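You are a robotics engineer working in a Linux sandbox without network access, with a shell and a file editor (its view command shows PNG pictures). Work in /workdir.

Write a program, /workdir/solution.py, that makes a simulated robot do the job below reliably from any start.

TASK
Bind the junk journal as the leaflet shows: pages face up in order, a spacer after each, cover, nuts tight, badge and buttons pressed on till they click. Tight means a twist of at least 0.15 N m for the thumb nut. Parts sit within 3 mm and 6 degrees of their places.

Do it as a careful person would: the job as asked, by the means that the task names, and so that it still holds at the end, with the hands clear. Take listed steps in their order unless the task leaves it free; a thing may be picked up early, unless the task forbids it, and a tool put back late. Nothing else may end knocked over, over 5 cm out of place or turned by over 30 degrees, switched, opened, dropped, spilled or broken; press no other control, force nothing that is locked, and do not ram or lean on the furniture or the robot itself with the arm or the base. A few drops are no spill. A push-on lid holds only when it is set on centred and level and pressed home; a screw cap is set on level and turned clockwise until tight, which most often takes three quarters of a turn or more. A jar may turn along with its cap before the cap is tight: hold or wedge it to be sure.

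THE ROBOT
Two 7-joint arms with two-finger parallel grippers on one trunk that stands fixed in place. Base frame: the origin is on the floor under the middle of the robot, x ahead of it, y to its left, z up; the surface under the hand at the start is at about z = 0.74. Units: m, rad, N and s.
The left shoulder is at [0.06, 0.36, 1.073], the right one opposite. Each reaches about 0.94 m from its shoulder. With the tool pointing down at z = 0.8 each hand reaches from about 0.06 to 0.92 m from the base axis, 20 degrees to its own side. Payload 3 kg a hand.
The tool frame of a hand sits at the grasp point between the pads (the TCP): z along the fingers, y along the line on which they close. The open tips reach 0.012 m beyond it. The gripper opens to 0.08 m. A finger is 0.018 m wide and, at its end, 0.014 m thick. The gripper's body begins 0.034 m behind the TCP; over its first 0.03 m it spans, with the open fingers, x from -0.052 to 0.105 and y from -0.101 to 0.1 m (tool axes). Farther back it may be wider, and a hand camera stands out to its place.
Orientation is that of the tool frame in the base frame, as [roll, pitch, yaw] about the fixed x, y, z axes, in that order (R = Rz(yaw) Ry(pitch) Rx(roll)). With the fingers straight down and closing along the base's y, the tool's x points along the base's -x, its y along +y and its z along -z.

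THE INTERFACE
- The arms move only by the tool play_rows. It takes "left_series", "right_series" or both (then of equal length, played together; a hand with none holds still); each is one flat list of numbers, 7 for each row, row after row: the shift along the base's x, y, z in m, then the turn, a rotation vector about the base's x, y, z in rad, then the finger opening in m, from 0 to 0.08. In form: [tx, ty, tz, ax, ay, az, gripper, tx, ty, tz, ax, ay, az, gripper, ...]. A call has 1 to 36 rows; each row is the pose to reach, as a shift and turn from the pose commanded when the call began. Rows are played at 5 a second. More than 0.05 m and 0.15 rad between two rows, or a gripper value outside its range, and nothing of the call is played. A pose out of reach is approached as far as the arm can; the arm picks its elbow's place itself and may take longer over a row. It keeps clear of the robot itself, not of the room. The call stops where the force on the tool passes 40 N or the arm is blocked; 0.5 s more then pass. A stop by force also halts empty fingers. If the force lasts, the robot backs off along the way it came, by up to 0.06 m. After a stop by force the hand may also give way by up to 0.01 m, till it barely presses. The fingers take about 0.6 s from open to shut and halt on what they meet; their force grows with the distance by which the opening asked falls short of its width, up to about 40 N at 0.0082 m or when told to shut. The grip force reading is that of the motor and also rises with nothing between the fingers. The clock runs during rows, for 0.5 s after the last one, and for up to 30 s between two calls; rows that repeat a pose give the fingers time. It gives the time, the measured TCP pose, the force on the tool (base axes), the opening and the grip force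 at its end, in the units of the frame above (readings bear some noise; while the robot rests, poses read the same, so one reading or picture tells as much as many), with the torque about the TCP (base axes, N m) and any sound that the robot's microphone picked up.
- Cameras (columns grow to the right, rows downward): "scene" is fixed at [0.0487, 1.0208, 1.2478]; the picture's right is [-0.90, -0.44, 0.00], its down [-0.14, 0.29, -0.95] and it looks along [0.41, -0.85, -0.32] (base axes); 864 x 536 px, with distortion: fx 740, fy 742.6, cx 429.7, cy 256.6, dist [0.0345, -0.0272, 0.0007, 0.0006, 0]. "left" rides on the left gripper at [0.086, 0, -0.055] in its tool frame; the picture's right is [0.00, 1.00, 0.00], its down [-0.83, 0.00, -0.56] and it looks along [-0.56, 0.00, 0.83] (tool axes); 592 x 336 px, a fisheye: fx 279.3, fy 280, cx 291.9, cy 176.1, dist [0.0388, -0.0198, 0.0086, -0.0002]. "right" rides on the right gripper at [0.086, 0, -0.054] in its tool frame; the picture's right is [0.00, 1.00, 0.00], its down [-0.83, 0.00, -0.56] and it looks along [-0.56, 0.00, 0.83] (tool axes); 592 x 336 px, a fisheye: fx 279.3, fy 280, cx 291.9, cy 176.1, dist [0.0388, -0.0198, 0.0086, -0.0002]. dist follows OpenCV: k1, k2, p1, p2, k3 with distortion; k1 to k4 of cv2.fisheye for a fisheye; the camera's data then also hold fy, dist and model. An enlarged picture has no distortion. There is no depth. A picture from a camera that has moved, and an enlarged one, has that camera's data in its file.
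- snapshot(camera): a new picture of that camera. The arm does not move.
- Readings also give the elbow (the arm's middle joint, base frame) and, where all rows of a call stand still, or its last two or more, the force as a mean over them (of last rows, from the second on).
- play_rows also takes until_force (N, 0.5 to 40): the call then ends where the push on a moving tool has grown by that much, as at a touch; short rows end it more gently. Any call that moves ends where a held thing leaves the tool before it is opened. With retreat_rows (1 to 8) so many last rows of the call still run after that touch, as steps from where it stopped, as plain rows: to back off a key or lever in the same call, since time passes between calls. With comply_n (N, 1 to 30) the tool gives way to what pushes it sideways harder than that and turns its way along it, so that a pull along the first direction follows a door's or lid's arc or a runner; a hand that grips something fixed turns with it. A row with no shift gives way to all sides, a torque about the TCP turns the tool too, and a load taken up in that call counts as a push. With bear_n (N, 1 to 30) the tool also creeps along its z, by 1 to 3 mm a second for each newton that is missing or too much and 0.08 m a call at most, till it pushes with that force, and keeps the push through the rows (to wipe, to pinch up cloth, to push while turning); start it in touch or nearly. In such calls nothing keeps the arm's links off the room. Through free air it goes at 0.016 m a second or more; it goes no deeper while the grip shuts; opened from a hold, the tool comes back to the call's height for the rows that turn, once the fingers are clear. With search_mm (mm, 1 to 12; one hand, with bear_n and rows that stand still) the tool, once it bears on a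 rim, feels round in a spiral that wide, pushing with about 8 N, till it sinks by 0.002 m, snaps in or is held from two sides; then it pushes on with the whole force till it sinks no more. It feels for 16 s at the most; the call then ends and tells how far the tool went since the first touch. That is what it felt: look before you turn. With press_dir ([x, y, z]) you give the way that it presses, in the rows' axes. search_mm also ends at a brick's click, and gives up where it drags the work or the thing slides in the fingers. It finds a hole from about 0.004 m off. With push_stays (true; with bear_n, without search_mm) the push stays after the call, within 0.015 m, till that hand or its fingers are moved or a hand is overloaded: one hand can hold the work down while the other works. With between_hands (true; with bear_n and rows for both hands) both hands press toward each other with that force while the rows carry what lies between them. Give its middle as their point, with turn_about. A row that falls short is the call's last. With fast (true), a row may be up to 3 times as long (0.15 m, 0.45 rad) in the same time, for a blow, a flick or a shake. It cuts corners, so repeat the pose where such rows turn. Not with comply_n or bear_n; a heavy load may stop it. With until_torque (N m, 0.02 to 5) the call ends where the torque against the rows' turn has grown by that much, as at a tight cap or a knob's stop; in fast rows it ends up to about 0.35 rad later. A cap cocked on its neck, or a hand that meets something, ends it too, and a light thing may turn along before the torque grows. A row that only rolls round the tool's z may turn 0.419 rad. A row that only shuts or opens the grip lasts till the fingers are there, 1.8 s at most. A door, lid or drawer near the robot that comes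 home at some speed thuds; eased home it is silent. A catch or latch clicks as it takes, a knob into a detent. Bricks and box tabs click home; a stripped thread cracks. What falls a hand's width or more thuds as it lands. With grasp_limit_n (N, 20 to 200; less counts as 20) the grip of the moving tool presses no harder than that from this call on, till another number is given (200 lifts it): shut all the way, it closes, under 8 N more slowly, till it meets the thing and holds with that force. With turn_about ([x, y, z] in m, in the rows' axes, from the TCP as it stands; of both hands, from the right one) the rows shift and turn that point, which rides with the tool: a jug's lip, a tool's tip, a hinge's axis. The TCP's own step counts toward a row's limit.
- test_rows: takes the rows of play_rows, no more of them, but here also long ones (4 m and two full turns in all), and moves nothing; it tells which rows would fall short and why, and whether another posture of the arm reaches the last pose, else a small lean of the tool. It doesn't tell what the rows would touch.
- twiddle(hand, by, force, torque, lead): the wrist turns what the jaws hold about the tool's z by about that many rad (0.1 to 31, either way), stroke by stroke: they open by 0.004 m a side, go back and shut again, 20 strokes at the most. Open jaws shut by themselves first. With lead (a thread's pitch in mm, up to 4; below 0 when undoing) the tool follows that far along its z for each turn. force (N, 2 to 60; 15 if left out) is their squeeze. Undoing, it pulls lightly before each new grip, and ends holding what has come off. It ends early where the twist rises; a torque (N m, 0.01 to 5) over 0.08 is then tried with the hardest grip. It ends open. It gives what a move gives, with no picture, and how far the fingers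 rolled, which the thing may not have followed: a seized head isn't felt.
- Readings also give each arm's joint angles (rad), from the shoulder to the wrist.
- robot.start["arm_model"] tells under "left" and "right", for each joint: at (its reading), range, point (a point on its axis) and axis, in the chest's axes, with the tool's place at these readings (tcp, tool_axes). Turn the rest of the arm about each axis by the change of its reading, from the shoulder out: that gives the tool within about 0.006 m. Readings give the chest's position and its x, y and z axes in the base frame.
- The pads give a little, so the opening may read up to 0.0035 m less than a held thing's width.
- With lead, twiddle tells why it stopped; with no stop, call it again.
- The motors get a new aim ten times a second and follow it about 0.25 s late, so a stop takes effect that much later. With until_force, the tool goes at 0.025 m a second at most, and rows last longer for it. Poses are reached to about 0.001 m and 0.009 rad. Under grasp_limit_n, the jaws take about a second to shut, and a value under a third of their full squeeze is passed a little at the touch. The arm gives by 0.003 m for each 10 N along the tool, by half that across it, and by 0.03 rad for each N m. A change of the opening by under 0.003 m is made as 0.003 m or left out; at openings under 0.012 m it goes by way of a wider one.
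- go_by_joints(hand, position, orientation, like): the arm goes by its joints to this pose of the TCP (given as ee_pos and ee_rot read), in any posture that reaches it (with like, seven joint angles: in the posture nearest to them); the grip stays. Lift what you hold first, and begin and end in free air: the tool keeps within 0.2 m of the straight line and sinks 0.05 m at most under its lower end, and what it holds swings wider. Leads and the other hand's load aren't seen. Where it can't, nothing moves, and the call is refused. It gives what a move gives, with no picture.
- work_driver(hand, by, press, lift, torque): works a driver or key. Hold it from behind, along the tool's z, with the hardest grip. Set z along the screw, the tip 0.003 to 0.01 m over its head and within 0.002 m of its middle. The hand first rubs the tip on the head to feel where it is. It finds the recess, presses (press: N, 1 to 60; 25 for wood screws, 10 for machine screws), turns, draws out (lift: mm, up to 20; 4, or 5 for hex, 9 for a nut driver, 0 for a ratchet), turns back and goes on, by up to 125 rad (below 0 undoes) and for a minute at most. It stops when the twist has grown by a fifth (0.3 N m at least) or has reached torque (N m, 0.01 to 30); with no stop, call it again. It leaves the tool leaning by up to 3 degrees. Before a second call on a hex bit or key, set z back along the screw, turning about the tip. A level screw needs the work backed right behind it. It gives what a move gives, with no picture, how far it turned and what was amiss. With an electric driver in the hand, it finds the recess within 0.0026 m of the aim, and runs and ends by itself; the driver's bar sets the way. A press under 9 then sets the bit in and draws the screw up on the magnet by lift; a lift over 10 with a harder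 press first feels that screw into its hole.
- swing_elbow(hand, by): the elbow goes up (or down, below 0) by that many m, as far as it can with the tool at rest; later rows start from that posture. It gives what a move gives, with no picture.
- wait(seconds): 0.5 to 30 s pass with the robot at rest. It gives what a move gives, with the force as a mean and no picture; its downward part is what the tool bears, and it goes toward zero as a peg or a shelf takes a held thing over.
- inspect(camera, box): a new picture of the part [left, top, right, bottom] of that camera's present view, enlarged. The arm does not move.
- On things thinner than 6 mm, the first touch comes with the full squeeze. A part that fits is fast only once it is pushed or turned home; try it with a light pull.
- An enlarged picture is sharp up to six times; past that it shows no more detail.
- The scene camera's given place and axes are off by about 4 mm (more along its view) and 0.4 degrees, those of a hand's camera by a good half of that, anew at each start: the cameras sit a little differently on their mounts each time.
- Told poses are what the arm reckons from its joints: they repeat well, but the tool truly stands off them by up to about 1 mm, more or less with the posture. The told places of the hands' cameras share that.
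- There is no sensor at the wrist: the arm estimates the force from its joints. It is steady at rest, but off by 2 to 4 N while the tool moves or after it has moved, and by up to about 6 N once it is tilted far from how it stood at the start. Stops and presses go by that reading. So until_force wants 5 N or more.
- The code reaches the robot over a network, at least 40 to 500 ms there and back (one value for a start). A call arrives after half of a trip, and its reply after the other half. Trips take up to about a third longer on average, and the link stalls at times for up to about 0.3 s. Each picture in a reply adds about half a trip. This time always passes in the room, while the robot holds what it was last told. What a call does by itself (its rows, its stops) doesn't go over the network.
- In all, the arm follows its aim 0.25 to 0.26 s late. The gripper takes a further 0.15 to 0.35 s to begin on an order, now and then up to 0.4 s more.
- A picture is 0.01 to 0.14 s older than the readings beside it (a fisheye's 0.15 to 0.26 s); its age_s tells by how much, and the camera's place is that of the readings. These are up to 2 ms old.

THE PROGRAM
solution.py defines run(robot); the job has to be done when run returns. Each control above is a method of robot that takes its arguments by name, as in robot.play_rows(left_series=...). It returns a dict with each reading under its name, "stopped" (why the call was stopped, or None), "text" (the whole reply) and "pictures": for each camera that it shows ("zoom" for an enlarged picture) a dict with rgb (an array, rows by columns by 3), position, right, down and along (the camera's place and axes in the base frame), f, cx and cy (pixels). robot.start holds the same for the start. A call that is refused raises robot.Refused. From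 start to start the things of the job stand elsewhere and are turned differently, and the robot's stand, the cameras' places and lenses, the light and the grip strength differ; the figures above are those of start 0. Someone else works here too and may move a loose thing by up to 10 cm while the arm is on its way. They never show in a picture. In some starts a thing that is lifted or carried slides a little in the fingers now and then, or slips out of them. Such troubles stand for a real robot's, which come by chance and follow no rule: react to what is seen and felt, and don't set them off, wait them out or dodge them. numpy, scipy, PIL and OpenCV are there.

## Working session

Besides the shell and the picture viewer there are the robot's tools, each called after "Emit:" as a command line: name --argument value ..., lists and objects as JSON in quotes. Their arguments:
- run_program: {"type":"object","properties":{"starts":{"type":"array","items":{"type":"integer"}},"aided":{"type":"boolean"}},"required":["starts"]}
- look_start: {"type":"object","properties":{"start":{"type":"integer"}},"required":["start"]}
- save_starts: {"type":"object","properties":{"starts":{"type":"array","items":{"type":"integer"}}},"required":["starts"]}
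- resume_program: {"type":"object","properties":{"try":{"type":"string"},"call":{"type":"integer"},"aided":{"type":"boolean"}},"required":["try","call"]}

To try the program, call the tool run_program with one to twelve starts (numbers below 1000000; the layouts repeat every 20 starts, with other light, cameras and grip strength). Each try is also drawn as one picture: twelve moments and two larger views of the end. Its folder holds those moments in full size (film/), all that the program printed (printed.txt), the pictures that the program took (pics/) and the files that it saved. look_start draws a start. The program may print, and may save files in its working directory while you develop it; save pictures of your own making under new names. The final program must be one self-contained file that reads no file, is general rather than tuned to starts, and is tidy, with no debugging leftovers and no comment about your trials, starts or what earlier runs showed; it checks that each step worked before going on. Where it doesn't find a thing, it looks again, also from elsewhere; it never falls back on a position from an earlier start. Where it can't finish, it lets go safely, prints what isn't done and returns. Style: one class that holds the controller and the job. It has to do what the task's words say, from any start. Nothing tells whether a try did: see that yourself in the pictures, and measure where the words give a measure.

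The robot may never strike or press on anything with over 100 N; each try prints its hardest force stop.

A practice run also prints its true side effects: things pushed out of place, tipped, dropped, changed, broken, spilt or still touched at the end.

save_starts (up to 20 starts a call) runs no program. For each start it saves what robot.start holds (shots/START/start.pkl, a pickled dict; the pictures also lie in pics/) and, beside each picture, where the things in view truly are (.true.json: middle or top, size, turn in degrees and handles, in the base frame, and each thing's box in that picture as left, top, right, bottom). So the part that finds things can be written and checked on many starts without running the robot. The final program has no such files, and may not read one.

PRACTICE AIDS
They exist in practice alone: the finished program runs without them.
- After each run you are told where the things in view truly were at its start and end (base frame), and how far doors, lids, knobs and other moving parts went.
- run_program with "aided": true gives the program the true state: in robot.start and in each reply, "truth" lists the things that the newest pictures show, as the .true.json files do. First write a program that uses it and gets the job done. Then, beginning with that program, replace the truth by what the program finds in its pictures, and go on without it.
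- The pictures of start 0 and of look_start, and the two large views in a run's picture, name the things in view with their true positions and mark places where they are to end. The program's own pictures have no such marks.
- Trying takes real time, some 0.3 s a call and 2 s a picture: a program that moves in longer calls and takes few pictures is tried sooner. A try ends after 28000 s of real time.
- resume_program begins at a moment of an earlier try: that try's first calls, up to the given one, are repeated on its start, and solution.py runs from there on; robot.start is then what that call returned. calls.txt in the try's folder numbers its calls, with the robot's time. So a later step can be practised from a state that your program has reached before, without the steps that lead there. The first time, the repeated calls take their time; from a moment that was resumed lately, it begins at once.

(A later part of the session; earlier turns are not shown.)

Emit:
run_program --starts '[612,613,614,615,616,617,618,619,626,627,628,631]'

```text
start 612: the program ran to its end; ended at 1258 s after 601 calls; force stops 0; side effects: none; picture: runs/025_start612/film.png
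truly, at the start (base frame, m): blue page middle [0.557, 0.133, 0.758], turned -92.0 degrees; spacer strip middle [0.405, 0.225, 0.757], turned -90.0 degrees; red page middle [0.574, -0.231, 0.758], turned -87.0 degrees; spacer strip middle [0.405, 0.175, 0.757], turned -90.0 degrees; yellow page middle [0.581, 0.044, 0.758], turned -87.0 degrees; spacer strip middle [0.405, 0.125, 0.757], turned -90.0 degrees; green page middle [0.57, 0.215, 0.758], turned -90.0 degrees; spacer strip middle [0.405, 0.075, 0.757], turned -90.0 degrees; purple page middle [0.57, -0.415, 0.758], turned -90.0 degrees; spacer strip middle [0.405, 0.025, 0.757], turned -90.0 degrees; front cover middle [0.562, -0.328, 0.758], turned -81.0 degrees; thumb nut middle [0.347, -0.324, 0.746], turned -1.0 degrees; thumb nut middle [0.396, -0.08, 0.746], turned -117.0 degrees; mask badge middle [0.325, -0.233, 0.744], turned -174.0 degrees; bone button middle [0.651, -0.091, 0.744], turned -14.0 degrees; bone button middle [0.371, -0.276, 0.744], turned 173.0 degrees
truly, at the end (base frame, m): blue page middle [0.53, -0.1, 0.764], turned -90.0 degrees; spacer strip middle [0.531, -0.081, 0.765], turned -90.0 degrees; red page middle [0.53, -0.1, 0.773], turned -90.0 degrees; spacer strip middle [0.531, -0.081, 0.799], turned -90.0 degrees; yellow page middle [0.53, -0.101, 0.781], turned -90.0 degrees; spacer strip middle [0.53, -0.081, 0.774], turned -90.0 degrees; green page middle [0.53, -0.1, 0.789], turned -90.0 degrees; spacer strip middle [0.53, -0.081, 0.782], turned -90.0 degrees; purple page middle [0.53, -0.1, 0.798], turned -90.0 degrees; spacer strip middle [0.53, -0.081, 0.791], turned -90.0 degrees; front cover middle [0.531, -0.1, 0.807], turned -90.0 degrees; thumb nut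 middle [0.572, -0.081, 0.812], turned -80.0 degrees; thumb nut middle [0.488, -0.081, 0.812], turned 170.0 degrees; mask badge middle [0.531, -0.109, 0.81], turned -90.0 degrees; bone button middle [0.484, -0.111, 0.811], turned 16.0 degrees; bone button middle [0.578, -0.111, 0.811], turned 122.0 degrees
solution.py:1262: RuntimeWarning: invalid value encountered in arccos
  self.note("put down", six_of(inv(self.jig) @ goal @ DOWN), np.degrees(np.arccos((goal @ self.held)[2, 2])))
The journal is bound.

start 613: the program ran to its end; ended at 1209 s after 551 calls; force stops 0; side effects: none; picture: runs/025_start613/film.png
truly, at the start (base frame, m): blue page middle [0.503, 0.133, 0.758], turned -85.0 degrees; spacer strip middle [0.355, 0.225, 0.757], turned -90.0 degrees; red page middle [0.518, -0.235, 0.758], turned -80.0 degrees; spacer strip middle [0.355, 0.175, 0.757], turned -90.0 degrees; yellow page middle [0.512, 0.032, 0.758], turned -98.0 degrees; spacer strip middle [0.355, 0.125, 0.757], turned -90.0 degrees; green page middle [0.528, 0.219, 0.758], turned -95.0 degrees; spacer strip middle [0.355, 0.075, 0.757], turned -90.0 degrees; purple page middle [0.505, -0.423, 0.758], turned -90.0 degrees; spacer strip middle [0.355, 0.025, 0.757], turned -90.0 degrees; front cover middle [0.516, -0.329, 0.758], turned -93.0 degrees; thumb nut middle [0.346, -0.253, 0.746], turned 141.0 degrees; thumb nut middle [0.286, -0.169, 0.746], turned 86.0 degrees; mask badge middle [0.393, -0.421, 0.744], turned -35.0 degrees; bone button middle [0.344, -0.127, 0.744], turned 88.0 degrees; bone button middle [0.284, -0.065, 0.744], turned 110.0 degrees
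truly, at the end (base frame, m): blue page middle [0.48, -0.101, 0.764], turned -90.0 degrees; spacer strip middle [0.48, -0.082, 0.765], turned -90.0 degrees; red page middle [0.479, -0.1, 0.773], turned -90.0 degrees; spacer strip middle [0.48, -0.082, 0.799], turned -90.0 degrees; yellow page middle [0.48, -0.1, 0.781], turned -90.0 degrees; spacer strip middle [0.48, -0.081, 0.774], turned -90.0 degrees; green page middle [0.479, -0.101, 0.789], turned -90.0 degrees; spacer strip middle [0.479, -0.081, 0.782], turned -90.0 degrees; purple page middle [0.479, -0.101, 0.798], turned -90.0 degrees; spacer strip middle [0.479, -0.082, 0.791], turned -90.0 degrees; front cover middle [0.48, -0.1, 0.807], turned -90.0 degrees; thumb nut middle [0.438, -0.081, 0.812], turned 112.0 degrees; thumb nut middle [0.522, -0.081, 0.812], turned 40.0 degrees; mask badge middle [0.48, -0.109, 0.81], turned -90.0 degrees; bone button middle [0.433, -0.111, 0.811], turned 137.0 degrees; bone button middle [0.527, -0.111, 0.811], turned 59.0 degrees
The journal is bound.

start 614: the program ran to its end; ended at 1600 s after 663 calls; force stops 1, the hardest at 40 N; side effects: none; picture: runs/025_start614/film.png
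truly, at the start (base frame, m): blue page middle [0.554, 0.028, 0.758], turned -96.0 degrees; spacer strip middle [0.405, 0.125, 0.757], turned -90.0 degrees; red page middle [0.574, -0.328, 0.758], turned -89.0 degrees; spacer strip middle [0.405, 0.075, 0.757], turned -90.0 degrees; yellow page middle [0.563, -0.058, 0.758], turned -97.0 degrees; spacer strip middle [0.405, 0.025, 0.757], turned -90.0 degrees; green page middle [0.57, 0.115, 0.758], turned -90.0 degrees; spacer strip middle [0.405, -0.025, 0.757], turned -90.0 degrees; purple page middle [0.555, -0.518, 0.758], turned -96.0 degrees; spacer strip middle [0.405, -0.075, 0.757], turned -90.0 degrees; front cover middle [0.568, -0.431, 0.758], turned -91.0 degrees; thumb nut middle [0.437, -0.375, 0.746], turned -131.0 degrees; thumb nut middle [0.47, -0.307, 0.746], turned -136.0 degrees; mask badge middle [0.679, -0.56, 0.744], turned 11.0 degrees; bone button middle [0.435, -0.428, 0.744], turned -18.0 degrees; bone button middle [0.393, -0.252, 0.744], turned 48.0 degrees
truly, at the end (base frame, m): blue page middle [0.53, -0.2, 0.764], turned -90.0 degrees; spacer strip middle [0.53, -0.182, 0.765], turned -90.0 degrees; red page middle [0.53, -0.201, 0.773], turned -90.0 degrees; spacer strip middle [0.53, -0.181, 0.799], turned -90.0 degrees; yellow page middle [0.53, -0.2, 0.781], turned -90.0 degrees; spacer strip middle [0.531, -0.181, 0.774], turned -90.0 degrees; green page middle [0.53, -0.2, 0.789], turned -90.0 degrees; spacer strip middle [0.531, -0.181, 0.782], turned -90.0 degrees; purple page middle [0.531, -0.2, 0.798], turned -90.0 degrees; spacer strip middle [0.531, -0.181, 0.791], turned -90.0 degrees; front cover middle [0.531, -0.2, 0.807], turned -90.0 degrees; thumb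 nut middle [0.572, -0.181, 0.812], turned -139.0 degrees; thumb nut middle [0.488, -0.181, 0.812], turned 33.0 degrees; mask badge middle [0.531, -0.209, 0.81], turned -90.0 degrees; bone button middle [0.578, -0.211, 0.811], turned -67.0 degrees; bone button middle [0.484, -0.211, 0.811], turned 77.0 degrees
solution.py:1262: RuntimeWarning: invalid value encountered in arccos
  self.note("put down", six_of(inv(self.jig) @ goal @ DOWN), np.degrees(np.arccos((goal @ self.held)[2, 2])))
The journal is bound.

start 615: the program ran to its end; ended at 1205 s after 593 calls; force stops 0; side effects: none; picture: runs/025_start615/film.png
truly, at the start (base frame, m): blue page middle [0.566, 0.125, 0.758], turned -96.0 degrees; spacer strip middle [0.405, 0.225, 0.757], turned -90.0 degrees; red page middle [0.565, -0.232, 0.758], turned -89.0 degrees; spacer strip middle [0.405, 0.175, 0.757], turned -90.0 degrees; yellow page middle [0.57, 0.035, 0.758], turned -90.0 degrees; spacer strip middle [0.405, 0.125, 0.757], turned -90.0 degrees; green page middle [0.556, 0.211, 0.758], turned -91.0 degrees; spacer strip middle [0.405, 0.075, 0.757], turned -90.0 degrees; purple page middle [0.572, -0.409, 0.758], turned -82.0 degrees; spacer strip middle [0.405, 0.025, 0.757], turned -90.0 degrees; front cover middle [0.576, -0.316, 0.758], turned -88.0 degrees; thumb nut middle [0.316, -0.058, 0.746], turned 127.0 degrees; thumb nut middle [0.669, -0.134, 0.746], turned 60.0 degrees; mask badge middle [0.451, -0.207, 0.744], turned 177.0 degrees; bone button middle [0.41, -0.11, 0.744], turned 30.0 degrees; bone button middle [0.33, -0.127, 0.744], turned 126.0 degrees
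truly, at the end (base frame, m): blue page middle [0.53, -0.101, 0.764], turned -90.0 degrees; spacer strip middle [0.53, -0.082, 0.765], turned -90.0 degrees; red page middle [0.529, -0.1, 0.773], turned -90.0 degrees; spacer strip middle [0.53, -0.081, 0.799], turned -90.0 degrees; yellow page middle [0.53, -0.1, 0.781], turned -90.0 degrees; spacer strip middle [0.53, -0.081, 0.774], turned -90.0 degrees; green page middle [0.529, -0.1, 0.789], turned -90.0 degrees; spacer strip middle [0.53, -0.081, 0.782], turned -90.0 degrees; purple page middle [0.53, -0.1, 0.798], turned -90.0 degrees; spacer strip middle [0.53, -0.081, 0.791], turned -90.0 degrees; front cover middle [0.529, -0.1, 0.807], turned -90.0 degrees; thumb nut middle [0.572, -0.081, 0.812], turned 70.0 degrees; thumb nut middle [0.488, -0.081, 0.812], turned -42.0 degrees; mask badge middle [0.529, -0.109, 0.81], turned -90.0 degrees; bone button middle [0.576, -0.111, 0.811], turned -170.0 degrees; bone button middle [0.482, -0.111, 0.811], turned 177.0 degrees
The journal is bound.

start 616: the program ran to its end; ended at 1329 s after 612 calls; force stops 0; side effects: none; picture: runs/025_start616/film.png
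truly, at the start (base frame, m): blue page middle [0.57, 0.019, 0.758], turned -89.0 degrees; spacer strip middle [0.405, 0.125, 0.757], turned -90.0 degrees; red page middle [0.57, -0.335, 0.758], turned -90.0 degrees; spacer strip middle [0.405, 0.075, 0.757], turned -90.0 degrees; yellow page middle [0.574, -0.06, 0.758], turned -94.0 degrees; spacer strip middle [0.405, 0.025, 0.757], turned -90.0 degrees; green page middle [0.562, 0.107, 0.758], turned -83.0 degrees; spacer strip middle [0.405, -0.025, 0.757], turned -90.0 degrees; purple page middle [0.579, -0.508, 0.758], turned -91.0 degrees; spacer strip middle [0.405, -0.075, 0.757], turned -90.0 degrees; front cover middle [0.562, -0.422, 0.758], turned -84.0 degrees; thumb nut middle [0.366, -0.135, 0.746], turned -49.0 degrees; thumb nut middle [0.418, -0.301, 0.746], turned -66.0 degrees; mask badge middle [0.359, -0.513, 0.744], turned 149.0 degrees; bone button middle [0.348, -0.203, 0.744], turned -126.0 degrees; bone button middle [0.391, -0.236, 0.744], turned -26.0 degrees
truly, at the end (base frame, m): blue page middle [0.531, -0.201, 0.764], turned -90.0 degrees; spacer strip middle [0.53, -0.181, 0.765], turned -90.0 degrees; red page middle [0.53, -0.2, 0.773], turned -90.0 degrees; spacer strip middle [0.53, -0.181, 0.799], turned -90.0 degrees; yellow page middle [0.53, -0.201, 0.781], turned -90.0 degrees; spacer strip middle [0.53, -0.181, 0.782], turned -90.0 degrees; green page middle [0.53, -0.2, 0.789], turned -90.0 degrees; spacer strip middle [0.53, -0.181, 0.774], turned -90.0 degrees; purple page middle [0.531, -0.2, 0.798], turned -90.0 degrees; spacer strip middle [0.53, -0.182, 0.791], turned -90.0 degrees; front cover middle [0.531, -0.2, 0.807], turned -89.0 degrees; thumb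 nut middle [0.488, -0.181, 0.812], turned -62.0 degrees; thumb nut middle [0.572, -0.181, 0.812], turned -107.0 degrees; mask badge middle [0.531, -0.209, 0.81], turned -90.0 degrees; bone button middle [0.578, -0.211, 0.811], turned -177.0 degrees; bone button middle [0.484, -0.211, 0.811], turned 23.0 degrees
The journal is bound.

start 617: the program ran to its end; ended at 1374 s after 572 calls; force stops 0; side effects: none; picture: runs/025_start617/film.png
truly, at the start (base frame, m): blue page middle [0.659, 0.071, 0.758], turned -86.0 degrees; spacer strip middle [0.505, 0.175, 0.757], turned -90.0 degrees; red page middle [0.683, -0.295, 0.758], turned -92.0 degrees; spacer strip middle [0.505, 0.125, 0.757], turned -90.0 degrees; yellow page middle [0.679, -0.008, 0.758], turned -91.0 degrees; spacer strip middle [0.505, 0.075, 0.757], turned -90.0 degrees; green page middle [0.681, 0.164, 0.758], turned -91.0 degrees; spacer strip middle [0.505, 0.025, 0.757], turned -90.0 degrees; purple page middle [0.67, -0.465, 0.758], turned -90.0 degrees; spacer strip middle [0.505, -0.025, 0.757], turned -90.0 degrees; front cover middle [0.669, -0.384, 0.758], turned -85.0 degrees; thumb nut middle [0.572, -0.068, 0.746], turned 67.0 degrees; thumb nut middle [0.442, -0.375, 0.746], turned -172.0 degrees; mask badge middle [0.507, -0.509, 0.744], turned 130.0 degrees; bone button middle [0.527, -0.325, 0.744], turned 30.0 degrees; bone button middle [0.42, -0.062, 0.744], turned -158.0 degrees
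truly, at the end (base frame, m): blue page middle [0.63, -0.15, 0.764], turned -90.0 degrees; spacer strip middle [0.63, -0.131, 0.791], turned -90.0 degrees; red page middle [0.63, -0.15, 0.773], turned -90.0 degrees; spacer strip middle [0.63, -0.131, 0.782], turned -90.0 degrees; yellow page middle [0.63, -0.15, 0.781], turned -90.0 degrees; spacer strip middle [0.63, -0.131, 0.774], turned -90.0 degrees; green page middle [0.63, -0.15, 0.789], turned -90.0 degrees; spacer strip middle [0.63, -0.131, 0.799], turned -90.0 degrees; purple page middle [0.63, -0.15, 0.798], turned -90.0 degrees; spacer strip middle [0.63, -0.132, 0.765], turned -90.0 degrees; front cover middle [0.63, -0.15, 0.807], turned -90.0 degrees; thumb nut middle [0.588, -0.131, 0.812], turned 94.0 degrees; thumb nut middle [0.672, -0.131, 0.812], turned 90.0 degrees; mask badge middle [0.63, -0.159, 0.81], turned -90.0 degrees; bone button middle [0.677, -0.161, 0.811], turned -20.0 degrees; bone button middle [0.583, -0.161, 0.811], turned -108.0 degrees
The journal is bound.

start 618: the program ran to its end; ended at 1268 s after 558 calls; force stops 0; side effects: none; picture: runs/025_start618/film.png
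truly, at the start (base frame, m): blue page middle [0.755, 0.181, 0.758], turned -94.0 degrees; spacer strip middle [0.605, 0.275, 0.757], turned -90.0 degrees; red page middle [0.755, -0.187, 0.758], turned -85.0 degrees; spacer strip middle [0.605, 0.225, 0.757], turned -90.0 degrees; yellow page middle [0.778, 0.08, 0.758], turned -85.0 degrees; spacer strip middle [0.605, 0.175, 0.757], turned -90.0 degrees; green page middle [0.76, 0.272, 0.758], turned -89.0 degrees; spacer strip middle [0.605, 0.125, 0.757], turned -90.0 degrees; purple page middle [0.786, -0.361, 0.758], turned -96.0 degrees; spacer strip middle [0.605, 0.075, 0.757], turned -90.0 degrees; front cover middle [0.773, -0.27, 0.758], turned -95.0 degrees; thumb nut middle [0.518, -0.003, 0.746], turned 100.0 degrees; thumb nut middle [0.526, -0.307, 0.746], turned 38.0 degrees; mask badge middle [0.609, -0.093, 0.744], turned 80.0 degrees; bone button middle [0.808, -0.453, 0.744], turned -48.0 degrees; bone button middle [0.591, -0.032, 0.744], turned 54.0 degrees
truly, at the end (base frame, m): blue page middle [0.73, -0.05, 0.764], turned -90.0 degrees; spacer strip middle [0.731, -0.031, 0.765], turned -90.0 degrees; red page middle [0.73, -0.05, 0.773], turned -90.0 degrees; spacer strip middle [0.73, -0.031, 0.799], turned -90.0 degrees; yellow page middle [0.73, -0.05, 0.781], turned -90.0 degrees; spacer strip middle [0.731, -0.031, 0.782], turned -90.0 degrees; green page middle [0.73, -0.05, 0.789], turned -90.0 degrees; spacer strip middle [0.73, -0.031, 0.774], turned -90.0 degrees; purple page middle [0.731, -0.05, 0.798], turned -90.0 degrees; spacer strip middle [0.731, -0.031, 0.791], turned -90.0 degrees; front cover middle [0.731, -0.05, 0.807], turned -90.0 degrees; thumb nut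 middle [0.688, -0.031, 0.812], turned 66.0 degrees; thumb nut middle [0.772, -0.031, 0.812], turned -83.0 degrees; mask badge middle [0.731, -0.059, 0.81], turned -90.0 degrees; bone button middle [0.684, -0.061, 0.811], turned 51.0 degrees; bone button middle [0.778, -0.061, 0.811], turned 3.0 degrees
The journal is bound.

start 619: the program ran to its end; ended at 1477 s after 724 calls; force stops 0; side effects: none; picture: runs/025_start619/film.png
truly, at the start (base frame, m): blue page middle [0.668, 0.08, 0.758], turned -80.0 degrees; spacer strip middle [0.505, 0.175, 0.757], turned -90.0 degrees; red page middle [0.67, -0.283, 0.758], turned -84.0 degrees; spacer strip middle [0.505, 0.125, 0.757], turned -90.0 degrees; yellow page middle [0.675, -0.013, 0.758], turned -88.0 degrees; spacer strip middle [0.505, 0.075, 0.757], turned -90.0 degrees; green page middle [0.67, 0.168, 0.758], turned -92.0 degrees; spacer strip middle [0.505, 0.025, 0.757], turned -90.0 degrees; purple page middle [0.675, -0.469, 0.758], turned -86.0 degrees; spacer strip middle [0.505, -0.025, 0.757], turned -90.0 degrees; front cover middle [0.687, -0.373, 0.758], turned -83.0 degrees; thumb nut middle [0.757, -0.085, 0.746], turned 160.0 degrees; thumb nut middle [0.454, -0.136, 0.746], turned -122.0 degrees; mask badge middle [0.494, -0.349, 0.744], turned 77.0 degrees; bone button middle [0.45, -0.087, 0.744], turned 128.0 degrees; bone button middle [0.563, -0.304, 0.744], turned -144.0 degrees
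truly, at the end (base frame, m): blue page middle [0.63, -0.151, 0.764], turned -90.0 degrees; spacer strip middle [0.631, -0.132, 0.765], turned -90.0 degrees; red page middle [0.63, -0.15, 0.773], turned -90.0 degrees; spacer strip middle [0.631, -0.131, 0.799], turned -90.0 degrees; yellow page middle [0.63, -0.15, 0.781], turned -90.0 degrees; spacer strip middle [0.631, -0.131, 0.774], turned -90.0 degrees; green page middle [0.631, -0.15, 0.789], turned -90.0 degrees; spacer strip middle [0.631, -0.131, 0.782], turned -90.0 degrees; purple page middle [0.631, -0.15, 0.798], turned -90.0 degrees; spacer strip middle [0.631, -0.131, 0.791], turned -90.0 degrees; front cover middle [0.631, -0.15, 0.807], turned -90.0 degrees; thumb nut middle [0.588, -0.131, 0.812], turned 19.0 degrees; thumb nut middle [0.672, -0.131, 0.812], turned -154.0 degrees; mask badge middle [0.631, -0.159, 0.81], turned -90.0 degrees; bone button middle [0.584, -0.161, 0.811], turned 156.0 degrees; bone button middle [0.678, -0.161, 0.811], turned 166.0 degrees
solution.py:1262: RuntimeWarning: invalid value encountered in arccos
  self.note("put down", six_of(inv(self.jig) @ goal @ DOWN), np.degrees(np.arccos((goal @ self.held)[2, 2])))
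The journal is bound.

start 626: the program ran to its end; ended at 1564 s after 709 calls; force stops 2, the hardest at 40 N; side effects: none; picture: runs/025_start626/film.png
truly, at the start (base frame, m): blue page middle [0.526, 0.169, 0.758], turned -84.0 degrees; spacer strip middle [0.355, 0.275, 0.757], turned -90.0 degrees; red page middle [0.52, -0.185, 0.758], turned -90.0 degrees; spacer strip middle [0.355, 0.225, 0.757], turned -90.0 degrees; yellow page middle [0.508, 0.089, 0.758], turned -91.0 degrees; spacer strip middle [0.355, 0.175, 0.757], turned -90.0 degrees; green page middle [0.537, 0.255, 0.758], turned -95.0 degrees; spacer strip middle [0.355, 0.125, 0.757], turned -90.0 degrees; purple page middle [0.509, -0.367, 0.758], turned -94.0 degrees; spacer strip middle [0.355, 0.075, 0.757], turned -90.0 degrees; front cover middle [0.515, -0.281, 0.758], turned -87.0 degrees; thumb nut middle [0.413, -0.227, 0.746], turned -26.0 degrees; thumb nut middle [0.35, -0.16, 0.746], turned 69.0 degrees; mask badge middle [0.411, -0.167, 0.744], turned 136.0 degrees; bone button middle [0.276, -0.309, 0.744], turned 45.0 degrees; bone button middle [0.405, -0.322, 0.744], turned -99.0 degrees
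truly, at the end (base frame, m): blue page middle [0.48, -0.051, 0.764], turned -90.0 degrees; spacer strip middle [0.48, -0.031, 0.765], turned -90.0 degrees; red page middle [0.479, -0.05, 0.773], turned -90.0 degrees; spacer strip middle [0.48, -0.031, 0.782], turned -90.0 degrees; yellow page middle [0.48, -0.05, 0.781], turned -90.0 degrees; spacer strip middle [0.48, -0.031, 0.799], turned -90.0 degrees; green page middle [0.479, -0.05, 0.789], turned -90.0 degrees; spacer strip middle [0.48, -0.031, 0.774], turned -90.0 degrees; purple page middle [0.48, -0.05, 0.798], turned -90.0 degrees; spacer strip middle [0.48, -0.031, 0.791], turned -90.0 degrees; front cover middle [0.48, -0.05, 0.807], turned -90.0 degrees; thumb nut middle [0.522, -0.031, 0.812], turned -45.0 degrees; thumb nut middle [0.438, -0.031, 0.812], turned 54.0 degrees; mask badge middle [0.48, -0.059, 0.81], turned -90.0 degrees; bone button middle [0.433, -0.061, 0.811], turned 65.0 degrees; bone button middle [0.527, -0.061, 0.811], turned -148.0 degrees
The journal is bound.

start 627: the program ran to its end; ended at 1559 s after 643 calls; force stops 0; side effects: none; picture: runs/025_start627/film.png
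truly, at the start (base frame, m): blue page middle [0.574, 0.069, 0.758], turned -89.0 degrees; spacer strip middle [0.405, 0.175, 0.757], turned -90.0 degrees; red page middle [0.569, -0.281, 0.758], turned -89.0 degrees; spacer strip middle [0.405, 0.125, 0.757], turned -90.0 degrees; yellow page middle [0.558, -0.008, 0.758], turned -91.0 degrees; spacer strip middle [0.405, 0.075, 0.757], turned -90.0 degrees; green page middle [0.567, 0.17, 0.758], turned -96.0 degrees; spacer strip middle [0.405, 0.025, 0.757], turned -90.0 degrees; purple page middle [0.578, -0.466, 0.758], turned -93.0 degrees; spacer strip middle [0.405, -0.025, 0.757], turned -90.0 degrees; front cover middle [0.555, -0.373, 0.758], turned -83.0 degrees; thumb nut middle [0.388, -0.438, 0.746], turned -49.0 degrees; thumb nut middle [0.449, -0.251, 0.746], turned 12.0 degrees; mask badge middle [0.445, -0.368, 0.744], turned -18.0 degrees; bone button middle [0.57, -0.557, 0.744], turned -45.0 degrees; bone button middle [0.386, -0.249, 0.744], turned 132.0 degrees
truly, at the end (base frame, m): blue page middle [0.531, -0.151, 0.764], turned -90.0 degrees; spacer strip middle [0.53, -0.132, 0.765], turned -90.0 degrees; red page middle [0.53, -0.151, 0.773], turned -90.0 degrees; spacer strip middle [0.531, -0.131, 0.799], turned -90.0 degrees; yellow page middle [0.531, -0.151, 0.781], turned -90.0 degrees; spacer strip middle [0.531, -0.132, 0.774], turned -90.0 degrees; green page middle [0.531, -0.15, 0.789], turned -90.0 degrees; spacer strip middle [0.531, -0.132, 0.782], turned -90.0 degrees; purple page middle [0.531, -0.151, 0.798], turned -90.0 degrees; spacer strip middle [0.531, -0.131, 0.791], turned -90.0 degrees; front cover middle [0.531, -0.15, 0.807], turned -90.0 degrees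; thumb nut middle [0.572, -0.131, 0.812], turned -95.0 degrees; thumb nut middle [0.488, -0.131, 0.812], turned 9.0 degrees; mask badge middle [0.531, -0.159, 0.81], turned -90.0 degrees; bone button middle [0.484, -0.161, 0.811], turned 15.0 degrees; bone button middle [0.578, -0.161, 0.811], turned 73.0 degrees
The journal is bound.

start 628: the program ran to its end; ended at 1242 s after 588 calls; force stops 0; side effects: none; picture: runs/025_start628/film.png
truly, at the start (base frame, m): blue page middle [0.606, 0.026, 0.758], turned -84.0 degrees; spacer strip middle [0.455, 0.125, 0.757], turned -90.0 degrees; red page middle [0.619, -0.333, 0.758], turned -84.0 degrees; spacer strip middle [0.455, 0.075, 0.757], turned -90.0 degrees; yellow page middle [0.628, -0.061, 0.758], turned -85.0 degrees; spacer strip middle [0.455, 0.025, 0.757], turned -90.0 degrees; green page middle [0.626, 0.112, 0.758], turned -94.0 degrees; spacer strip middle [0.455, -0.012, 0.748], turned -90.0 degrees; purple page middle [0.613, -0.513, 0.758], turned -83.0 degrees; spacer strip middle [0.455, -0.075, 0.757], turned -90.0 degrees; front cover middle [0.619, -0.424, 0.758], turned -93.0 degrees; thumb nut middle [0.488, -0.293, 0.746], turned -49.0 degrees; thumb nut middle [0.579, -0.619, 0.746], turned -80.0 degrees; mask badge middle [0.39, -0.271, 0.744], turned 70.0 degrees; bone button middle [0.358, -0.155, 0.744], turned 58.0 degrees; bone button middle [0.36, -0.469, 0.744], turned 66.0 degrees
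truly, at the end (base frame, m): blue page middle [0.58, -0.201, 0.764], turned -90.0 degrees; spacer strip middle [0.58, -0.182, 0.765], turned -90.0 degrees; red page middle [0.58, -0.2, 0.773], turned -90.0 degrees; spacer strip middle [0.581, -0.181, 0.791], turned -90.0 degrees; yellow page middle [0.58, -0.2, 0.781], turned -90.0 degrees; spacer strip middle [0.58, -0.181, 0.774], turned -90.0 degrees; green page middle [0.581, -0.2, 0.789], turned -90.0 degrees; spacer strip middle [0.581, -0.182, 0.782], turned -90.0 degrees; purple page middle [0.581, -0.2, 0.798], turned -90.0 degrees; spacer strip middle [0.581, -0.181, 0.799], turned -90.0 degrees; front cover middle [0.581, -0.2, 0.807], turned -90.0 degrees; thumb nut middle [0.622, -0.181, 0.812], turned -21.0 degrees; thumb nut middle [0.538, -0.181, 0.812], turned -100.0 degrees; mask badge middle [0.581, -0.209, 0.81], turned -90.0 degrees; bone button middle [0.534, -0.211, 0.811], turned 108.0 degrees; bone button middle [0.628, -0.21, 0.811], turned 17.0 degrees
The journal is bound.

start 631: the program ran to its end; ended at 1235 s after 613 calls; force stops 0; side effects: none; picture: runs/025_start631/film.png
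truly, at the start (base frame, m): blue page middle [0.508, 0.075, 0.758], turned -94.0 degrees; spacer strip middle [0.355, 0.175, 0.757], turned -90.0 degrees; red page middle [0.52, -0.285, 0.758], turned -90.0 degrees; spacer strip middle [0.355, 0.125, 0.757], turned -90.0 degrees; yellow page middle [0.528, -0.011, 0.758], turned -93.0 degrees; spacer strip middle [0.355, 0.075, 0.757], turned -90.0 degrees; green page middle [0.52, 0.165, 0.758], turned -88.0 degrees; spacer strip middle [0.355, 0.025, 0.757], turned -90.0 degrees; purple page middle [0.536, -0.459, 0.758], turned -98.0 degrees; spacer strip middle [0.355, -0.025, 0.757], turned -90.0 degrees; front cover middle [0.514, -0.369, 0.758], turned -82.0 degrees; thumb nut middle [0.409, -0.357, 0.746], turned 140.0 degrees; thumb nut middle [0.561, -0.586, 0.746], turned -51.0 degrees; mask badge middle [0.294, -0.448, 0.744], turned 94.0 degrees; bone button middle [0.409, -0.312, 0.744], turned 62.0 degrees; bone button middle [0.323, -0.185, 0.744], turned -47.0 degrees
truly, at the end (base frame, m): blue page middle [0.48, -0.151, 0.764], turned -90.0 degrees; spacer strip middle [0.48, -0.131, 0.765], turned -90.0 degrees; red page middle [0.48, -0.15, 0.773], turned -90.0 degrees; spacer strip middle [0.48, -0.131, 0.799], turned -90.0 degrees; yellow page middle [0.48, -0.15, 0.781], turned -90.0 degrees; spacer strip middle [0.48, -0.131, 0.774], turned -90.0 degrees; green page middle [0.48, -0.15, 0.789], turned -90.0 degrees; spacer strip middle [0.48, -0.131, 0.782], turned -90.0 degrees; purple page middle [0.48, -0.15, 0.798], turned -90.0 degrees; spacer strip middle [0.48, -0.131, 0.791], turned -90.0 degrees; front cover middle [0.48, -0.15, 0.807], turned -90.0 degrees; thumb nut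 middle [0.522, -0.131, 0.812], turned 132.0 degrees; thumb nut middle [0.438, -0.131, 0.812], turned -75.0 degrees; mask badge middle [0.48, -0.159, 0.81], turned -90.0 degrees; bone button middle [0.527, -0.161, 0.811], turned 53.0 degrees; bone button middle [0.433, -0.161, 0.811], turned 3.0 degrees
The journal is bound.
```

```bash
cd /workdir; cat dev/log.sh dev/rlog.sh; for s in 612 613 614 615 616 617 618 619 626 627 628 631; do echo "== $s"; grep -E "SLIPPED|put down|PLAY|DRAG|HANDOVER|scrutinized|joints" runs/025_start$s/log.txt | grep -v "snap" | cut -c1-230 | head -30; done
```

```text
#!/bin/bash
# log.sh run [grep pattern to keep] [width]
grep -v sighting /workdir/runs/$1/log.txt | sed 's/array//g; s/np.float64//g; s/np.True_/T/; s/np.False_/F/; s/  */ /g' | grep -E "${2:-.}" | cut -c1-${3:-150}
#!/bin/bash
/workdir/dev/log.sh $1 "${3:-DRAG|SHORT|swung|SLIP|SEARCH|TRUE|RECOV|GAVE|grip|put down|width|test_rows|PLAY|left over}" 260 | python3 -c "
import sys,re
last=None
for l in sys.stdin:
    l=re.sub(r'-?\d+\.\d*', lambda m: (('%.1f' if abs(float(m[0]))<3.2 else '%.0f')%float(m[0])).replace('-0.0','0').replace('0.0','0'), l.rstrip())
    l=re.sub(r'[(),\']','',l); l=re.sub(r'  +',' ',l).replace('[ ','[').replace(' ]',']')
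    l=l.replace('hand out of reach approached as far as the arm can: ','').replace(' 1 is at the shoulder','').replace('the commanded pose is now the measured one','')
    k='SHORT' in l
    if not (k and last): print(l[:${2:-110}])
    last=k
"
== 612
[1029 v88] put down [ -89.98 -169.17   15.8    -0.21    0.3     1.21] 0.0
[1113 v96]   PLAY right {'bear_n': 12, 'search_mm': 3} [ -1.81 -10.83  81.8   -0.89  -2.69  -0.42] F [3.1, 1.9, 0.3] w 29.5 stopped in row 8 (right hand): it sank and bears again, or is held from two sides; the commanded pose is n
[1199 v107] put down [-109.19 -150.32   14.49   -0.      0.35   -0.  ] nan
== 613
== 614
[1377 v104] put down [-137.17  -58.23   11.45    0.28    0.27   -1.56] 0.0
[1425 v108] put down [-136.18  -63.04   11.43    0.27    0.28   -1.55] 0.0
[1470 v112] put down [-136.14  -66.87   11.44    0.28    0.27   -1.55] nan
[1482 v112]   PLAY right {'until_force': 6} [-135.65  -66.56   14.3    -0.09   20.    -90.37] F [-0.5, -0.1, 1.5] w 15.5 stopped in row 11 (right hand): the force on the tool passed its limit at 40 N (the readings are from after t
[1528 v117] put down [-135.26  -70.65   11.45    0.28    0.29   -1.51] 0.0
== 615
[1055 v93] put down [-100.49 -189.99   14.69    0.      0.      0.52] 0.0
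== 616
[370 v46]   PLAY left {} [ 15.29 150.42  52.7    0.09   0.23   3.38] F [-1.2, -1.2, -2.2] w 45.0 stopped in row 7 (left hand): the held thing left the tool; the commanded pose is now the measured one None
[370 v46] SLIPPED [ 15.29 150.42  52.7    0.     0.     0.06] stopped in row 7 (left hand): the held thing left the tool; the commanded pose is now the measured one
[385 v50]   scrutinized green [ 24.14 238.35  14.03  -0.01   0.     0.09] 0.35 [0.94 0.92 0.95] 232.2
[1176 v97] put down [-129.63 -130.32   13.82   -0.     -0.      2.09] 0.0
== 617
[877 v76] put down [-180.51 -120.43   18.5     0.     -0.35   -0.  ] 0.0
[898 v76]    joints right [0.15 0.1  0.01 2.03 0.09 1.61 0.13] [ 0.14  0.1   0.33 -0.    0.   -0.  ] None
[1208 v88] put down [-160.37 -129.85   13.6     0.      0.01    1.74] 0.0
== 618
== 619
[1228 v105] put down [-172.54   63.04   11.5    -0.01    0.33    0.  ] 0.0
[1274 v111] put down [-215.87    4.89   11.51    0.01    0.35   -0.  ] 0.0
[1312 v115] put down [-210.55    4.99   11.5    -0.01    0.35    0.01] nan
[1347 v119] put down [-212.28    5.27   11.55   -0.01    0.34   -0.  ] 0.0
[1391 v124] put down [-207.04    6.92   11.39   -0.03    0.34    0.18] nan
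[1426 v128] put down [-203.57    8.2    11.33   -0.06    0.34    0.35] 0.0
== 626
[334 v42]   PLAY left {} [-93.   171.85  53.3   -0.03   0.11   0.03] F [-0.8, 0.8, 0.1] w 0.0 stopped in row 4 (left hand): the held thing left the tool; the commanded pose is now the measured one None
[334 v42] SLIPPED [-93.   171.85  53.3   -0.     0.     0.  ] stopped in row 4 (left hand): the held thing left the tool; the commanded pose is now the measured one
[349 v46]   scrutinized spacer [-122.32  192.39   10.47    3.14    0.08    0.  ] 179.89 [0.99 0.98 0.94] 181.59
[365 v47]   PLAY left {'until_force': 8} [-121.88  192.68   26.5     0.21    0.17    2.95] F [0.4, -1.5, 0.1] w 22.0 stopped in row 5 (left hand): the force on the tool passed its limit at 40 N (the readings are from after the sto
[381 v51]   scrutinized spacer [-124.91  275.24   20.44    0.     -3.14    0.01] 179.57 [0.94 0.91 0.98] 158.56
[441 v55]   PLAY left {} [ 18.32 101.42  79.2    0.32  -0.11  -1.42] F [1.1, 0.4, -0.5] w 0.0 stopped in row 9 (left hand): the held thing left the tool; the commanded pose is now the measured one None
[441 v55] SLIPPED [ 18.32 101.42  79.2    0.01  -0.    -0.02] stopped in row 9 (left hand): the held thing left the tool; the commanded pose is now the measured one
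[457 v59]   scrutinized green [ 31.7  164.36  10.39  -0.16  -0.    -0.04] 9.12 [0.85 0.83 0.98] 209.69
[490 v64]   scrutinized green [ 31.72 164.56  10.82  -0.2   -0.    -0.04] 11.51 [0.74 0.82 1.  ] 189.56
[504 v64] put down [-159.71 -188.77   15.75    0.      0.01    0.  ] 0.0
[533 v68]   scrutinized green [-159.78 -180.74    0.1     0.01    0.      0.01] 0.89 [0.49 0.99 0.96] 156.16
[548 v69]   PLAY right {} [-150.3  -180.19   12.4    -0.09    0.      0.54] F [-0.6, 0.2, 0.1] w 54.6 stopped in row 3 (right hand): the force on the tool passed its limit at 40 N (the readings are from after the stop); the comman
[590 v76]   scrutinized spacer [-125.07  125.33   14.17   -0.01   -0.01   -3.14] 0.39 [0.84 0.99 0.99] 170.7
[730 v95]   scrutinized spacer [-122.44  192.3    10.97   -3.14   -0.08    0.01] 179.76 [0.94 0.99 0.98] 173.3
[764 v100]   scrutinized spacer [-122.5   192.4     5.45   -0.01   -0.     -3.09] 0.4 [0.88 0.99 0.96] 164.05
[777 v100] put down [-215.97 -180.41   12.95    0.     -0.01    0.  ] 0.0
[806 v104]   scrutinized spacer [-159.81 -181.29    0.23   -0.01    0.     -3.13] 0.33 [0.83 0.98 0.99] 173.92
[1397 v127] put down [-140.04 -130.51   14.21    0.     -0.      1.4 ] 0.0
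[1519 v139] put down [-108.99 -150.03   14.89    0.      0.6     0.  ] 0.0
== 627
[1439 v111] put down [  45.39 -411.22   11.48    0.12    0.34   -0.69] 0.0
[1486 v115] put down [  49.34 -409.6    11.43    0.      0.36    0.  ] 0.0
== 628
[325 v45] put down [-226.14  -10.82   12.57   -0.      0.      0.  ] 0.0
== 631
[1093 v99] put down [-101.36 -230.1    15.41   -0.35    0.22    1.98] 0.0
```

```bash
cd /workdir && dev/log.sh 025_start619 . 210 | awk -F'[][ ]' '$2>=1170 && $2<=1477' | grep -v elbow | head -70; echo; dev/log.sh 025_start614 . 210 | awk -F'[][ ]' '$2>=1330 && $2<=1570' | grep -v elbow | head -60
```

```text
[1172 v97] left over 0.18
[1174 v97] width 15.7 28.6
[1179 v98] held [ -0.55 0.21 -13.27 0.02 -0.92 0. ] 1.0 0.78
[1184 v99] held [ -0.56 0.24 -13.25 0.03 -0.94 0. ] 1.0 0.82
[1187 v99] down at [-0.35 0.42 0.76 -0. -0. 0. ]
[1189 v99] PLAY right {'bear_n': 12} [ 48.16 -12.16 79.4 0.21 0.86 -49.68] F [-0.9, -0.1, 12.8] w 15.7 None snap
[1189 v99] pressed 12 [ 0.47 0.2 -0.34 0. -0. 0. ] snap
[1192 v99] ===== button
[1199 v101] grip (([-179.23, 62.38, 13. , 0. , 0. , 0. ]), ((17.0), True)) 0.14 112 [0]
[1203 v102] pinned button 1.0 [-0.27 0.7 0.01 0. -0. 0. ]
[1211 v102] left over 0.19
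[1213 v102] width 15.7 29.3
[1218 v103] held [ 0.11 0.22 -13.06 0.3 -1.09 0. ] 0.95 0.72
[1223 v104] held [ 0.22 0.27 -13.01 0.58 -2. 0. ] 0.93 0.65
[1228 v105] held [ -3.74 0.17 -10.55 0.59 -18.91 -0.08] 0.93 0.69
[1228 v105] put down [-172.54 63.04 11.5 -0.01 0.33 0. ] 0.0
[1240 v105] ===== button
[1243 v106] grip (([-173.89, 63.09, 13. , 0. , 0. , 0. ]), ((17.0), True)) 0.26 112 [0]
[1246 v107] pinned button 0.39 [-6.4 -1.98 -0. 0. 0. 0. ]
[1250 v108] grip (([-222.47, 4.67, 13. , 0. , 0. , 0. ]), ((17.0), True)) 0.05 116 [0]
[1253 v109] pinned button 1.0 [ 0.11 0.49 0.01 -0. -0. 0. ]
[1262 v109] left over 0.39
[1264 v109] width 15.7 28.9
[1268 v110] held [ 0.81 0.24 -13.43 -0.17 -1.55 0. ] 0.95 0.71
[1274 v111] held [ -2.96 0.19 -10.94 -0.41 -19.84 -0.01] 0.98 0.74
[1274 v111] put down [-215.87 4.89 11.51 0.01 0.35 -0. ] 0.0
[1285 v111] ===== button
[1288 v112] grip (([-218.36, 5.16, 13. , 0. , 0. , 0. ]), ((17.0), True)) 0.38 116 [0]
[1291 v113] pinned button 1.0 [ 0.29 0.01 0.01 0. -0.01 0. ]
[1300 v113] left over 0.09
[1302 v113] width 15.7 29.3
[1306 v114] held [ -0.83 0.3 -13.14 0.72 -1.21 -0. ] 0.9 0.68
[1312 v115] held [ -3.99 0.29 -11.09 0.4 -19.85 -0.17] 0.93 0.7
[1312 v115] put down [-210.55 4.99 11.5 -0.01 0.35 0.01] nan
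[1323 v115] ===== button
[1326 v116] grip (([-218.87, 5.17, 13. , 0. , 0. , 0. ]), ((17.0), True)) 0.11 116 [0]
[1330 v117] pinned button 0.99 [-0.04 0.2 0.01 0. -0. -0. ]
[1335 v117] left over 1.3
[1337 v117] width 15.7 28.9
[1342 v118] held [ 0.34 0.27 -13.55 0.37 -0.97 -0. ] 0.98 0.71
[1347 v119] held [ -2.97 0.2 -11.44 0.58 -19.61 -0.03] 0.98 0.71
[1347 v119] put down [-212.28 5.27 11.55 -0.01 0.34 -0. ] 0.0
[1358 v119] ===== button
[1361 v120] grip (([-213.51, 5.37, 13. , 0. , 0. , 0.17]), ((16.935309867559674), True)) 0.38 116 [0]
[1365 v121] pinned button 1.0 [-0.39 0.46 0.01 0. -0.01 0. ]
[1373 v121] left over -0.31
[1375 v121] width 15.9 28.7
[1380 v122] held [ -0.38 0.27 -12.63 0.06 -0.98 0. ] 1.0 0.73
[1385 v123] held [ -0.37 0.26 -12.59 0.49 -1.62 0.01] 0.95 0.67
[1391 v124] held [ -3.58 0.16 -10.63 0.17 -19.61 -0.13] 0.98 0.71
[1391 v124] put down [-207.04 6.92 11.39 -0.03 0.34 0.18] nan
[1402 v124] ===== button
[1405 v125] grip (([-209.9 , 5.83, 13. , 0. , 0. , 0.35]), ((16.935309867559674), True)) 0.48 115 [0]
[1408 v126] pinned button 1.0 [ 0.09 0.31 0.01 0. -0. -0. ]
[1417 v126] left over 0.19
[1419 v126] width 15.9 29.3
[1423 v127] held [ 0.38 0.25 -13.14 0.17 -1.24 0. ] 1.0 0.73
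[1426 v128] held [ -3.09 0.2 -10.94 0.01 -19.55 -0.05] 0.93 0.71
[1426 v128] put down [-203.57 8.2 11.33 -0.06 0.34 0.35] 0.0
[1437 v128] ===== button
[1440 v129] grip (([-205.01, 5.34, 13. , 0. , 0. , 0.52]), ((17.0), True)) 0.49 116 [0]
[1444 v130] pinned button 1.0 [-0.72 0.01 0. 0. -0. 0. ]
[1452 v130] left over -0.1
[1454 v130] width 15.7 29.2
[1459 v131] held [ 0.23 0.27 -12.85 0.02 -0.99 0. ] 1.0 0.73
[1464 v132] held [ 0.25 0.25 -12.81 0.27 -1.55 0.01] 0.98 0.69
[1467 v132] down at [ 0.78 -0.02 0.99 0. -0. 0. ]
[1469 v132] PLAY right {'bear_n': 12} [-46.05 -10.1 78.9 -0.21 1.49 49.85] F [-5.8, 1.4, 11.8] w 15.7 None snap
[1469 v132] pressed 12 [ 0.95 0.39 -0.41 0. -0. 0. ] snap

[1334 v99] down at [-0.12 0.33 0.69 0.01 -0. -0. ]
[1336 v99] PLAY right {'bear_n': 12} [ 47.59 -11.29 77.8 0.09 -0.29 -50.04] F [-3.3, -0.6, 11.4] w 15.5 None snap
[1336 v99] pressed 12 [ 0.03 0.63 -0.81 0.01 0.01 -0. ] snap
[1341 v99] ===== button
[1348 v101] grip (([-137.44, -51.2 , 13. , 0. , 0. , -0. ]), ((17.0), True)) 0.03 51 [0]
[1353 v102] pinned button 0.99 [ 0.72 -0.18 0.01 -0. -0.01 -0. ]
[1363 v102] left over -0.22
[1365 v102] width 15.5 41.9
[1370 v103] held [ 0.61 0.25 -12.73 -0.22 -1.08 -0. ] 0.98 0.67
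[1377 v104] held [ -3.65 0.41 -9.98 -0.23 -20.01 0.03] 0.82 0.63
[1377 v104] put down [-137.17 -58.23 11.45 0.28 0.27 -1.56] 0.0
[1393 v104] ===== button
[1398 v105] grip (([-136.72, -55.39, 13. , 0. , 0. , -0. ]), ((17.0), True)) 0.27 52 [0]
[1403 v106] pinned button 1.0 [ 0.86 -0.49 0.01 -0. -0.01 -0. ]
[1412 v106] left over 0.39
[1414 v106] width 15.5 41.6
[1418 v107] held [ 0.2 0.27 -13.43 0.36 -1.36 0. ] 0.98 0.67
[1425 v108] held [ -3.6 0.35 -11.05 0.18 -20.02 -0.09] 0.87 0.65
[1425 v108] put down [-136.18 -63.04 11.43 0.27 0.28 -1.55] 0.0
[1441 v108] ===== button
[1446 v109] grip (([-136.07, -59.68, 13. , 0. , 0. , -0. ]), ((17.0), True)) 0.18 52 [0]
[1451 v110] pinned button 1.0 [ 0.3 0.13 0.02 -0. -0.01 -0. ]
[1461 v110] left over -0.23
[1463 v110] width 15.5 42.2
[1468 v111] held [ -0.17 0.22 -12.72 -0.08 -1.42 0. ] 1.0 0.66
[1470 v112] held [ -3.99 0.34 -10.37 -0.14 -20.19 0. ] 0.89 0.64
[1470 v112] put down [-136.14 -66.87 11.44 0.28 0.27 -1.55] nan
[1482 v112] PLAY right {'until_force': 6} [-135.65 -66.56 14.3 -0.09 20. -90.37] F [-0.5, -0.1, 1.5] w 15.5 stopped in row 11 (right hand): the force on the tool passed its limit at 40 N (the readings are from 
[1487 v112] ===== button
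[1492 v113] grip (([-135.77, -63.55, 13. , 0. , 0. , -0.35]), ((16.935309867559674), True)) 0.75 56 [0]
[1497 v114] pinned button 1.0 [ 0.59 -0.35 0.02 -0. -0.01 0. ]
[1507 v114] left over -0.32
[1509 v114] width 15.5 42.4
[1514 v115] held [ 0.35 0.27 -12.62 -0.1 -0.94 0. ] 0.95 0.65
[1521 v116] held [ 0.67 0.28 -12.57 0.33 -3.29 0.01] 0.8 0.57
[1528 v117] held [ -3.29 0.37 -10.25 -0.02 -20.9 -0.11] 0.78 0.62
[1528 v117] put down [-135.26 -70.65 11.45 0.28 0.29 -1.51] 0.0
[1545 v117] ===== button
[1550 v118] grip (([-135.18, -66.31, 13. , 0. , 0. , 0.7 ]), ((16.935309867559674), True)) 0.75 57 [0]
[1555 v119] pinned button 1.0 [ 0.19 0.21 0.01 0.01 -0.01 -0. ]
[1566 v119] left over -0.32
[1567 v119] width 15.8 41.6
```

```bash
cd /workdir && cat dev/show.py; python3 dev/show.py cols=3 scale=0.8 025_start619:103,104,105,110,111,132
```

```text
# show.py [scale=..] run:n,n,n-m ...
exec(open('/workdir/dev/lib.py').read())
ims = []; opt = dict(scale=0.75, cols=4, raw=0)
for a in sys.argv[1:]:
    if '=' in a: k, x = a.split('='); opt[k] = type(opt[k])(x); continue
    run, ns = a.split(':'); F = fits(run)
    for part in ns.split(','):
        lo, hi = (part.split('-') * 2)[:2]
        for n in range(int(lo), int(hi) + 1):
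            f = [x for x in F if n in x[0]]; f = [] if opt['raw'] else sorted(f, key=lambda x: x[5])[-1:]
            ims.append(draw(loadv(run, n), [(x[1], x[4]) for x in f], run.split('_')[1] + ' ' + ' '.join(f'{x[1]} {x[5]:.2f}' for x in f)))
sheet(ims, cols=opt['cols'], scale=opt['scale'])
```

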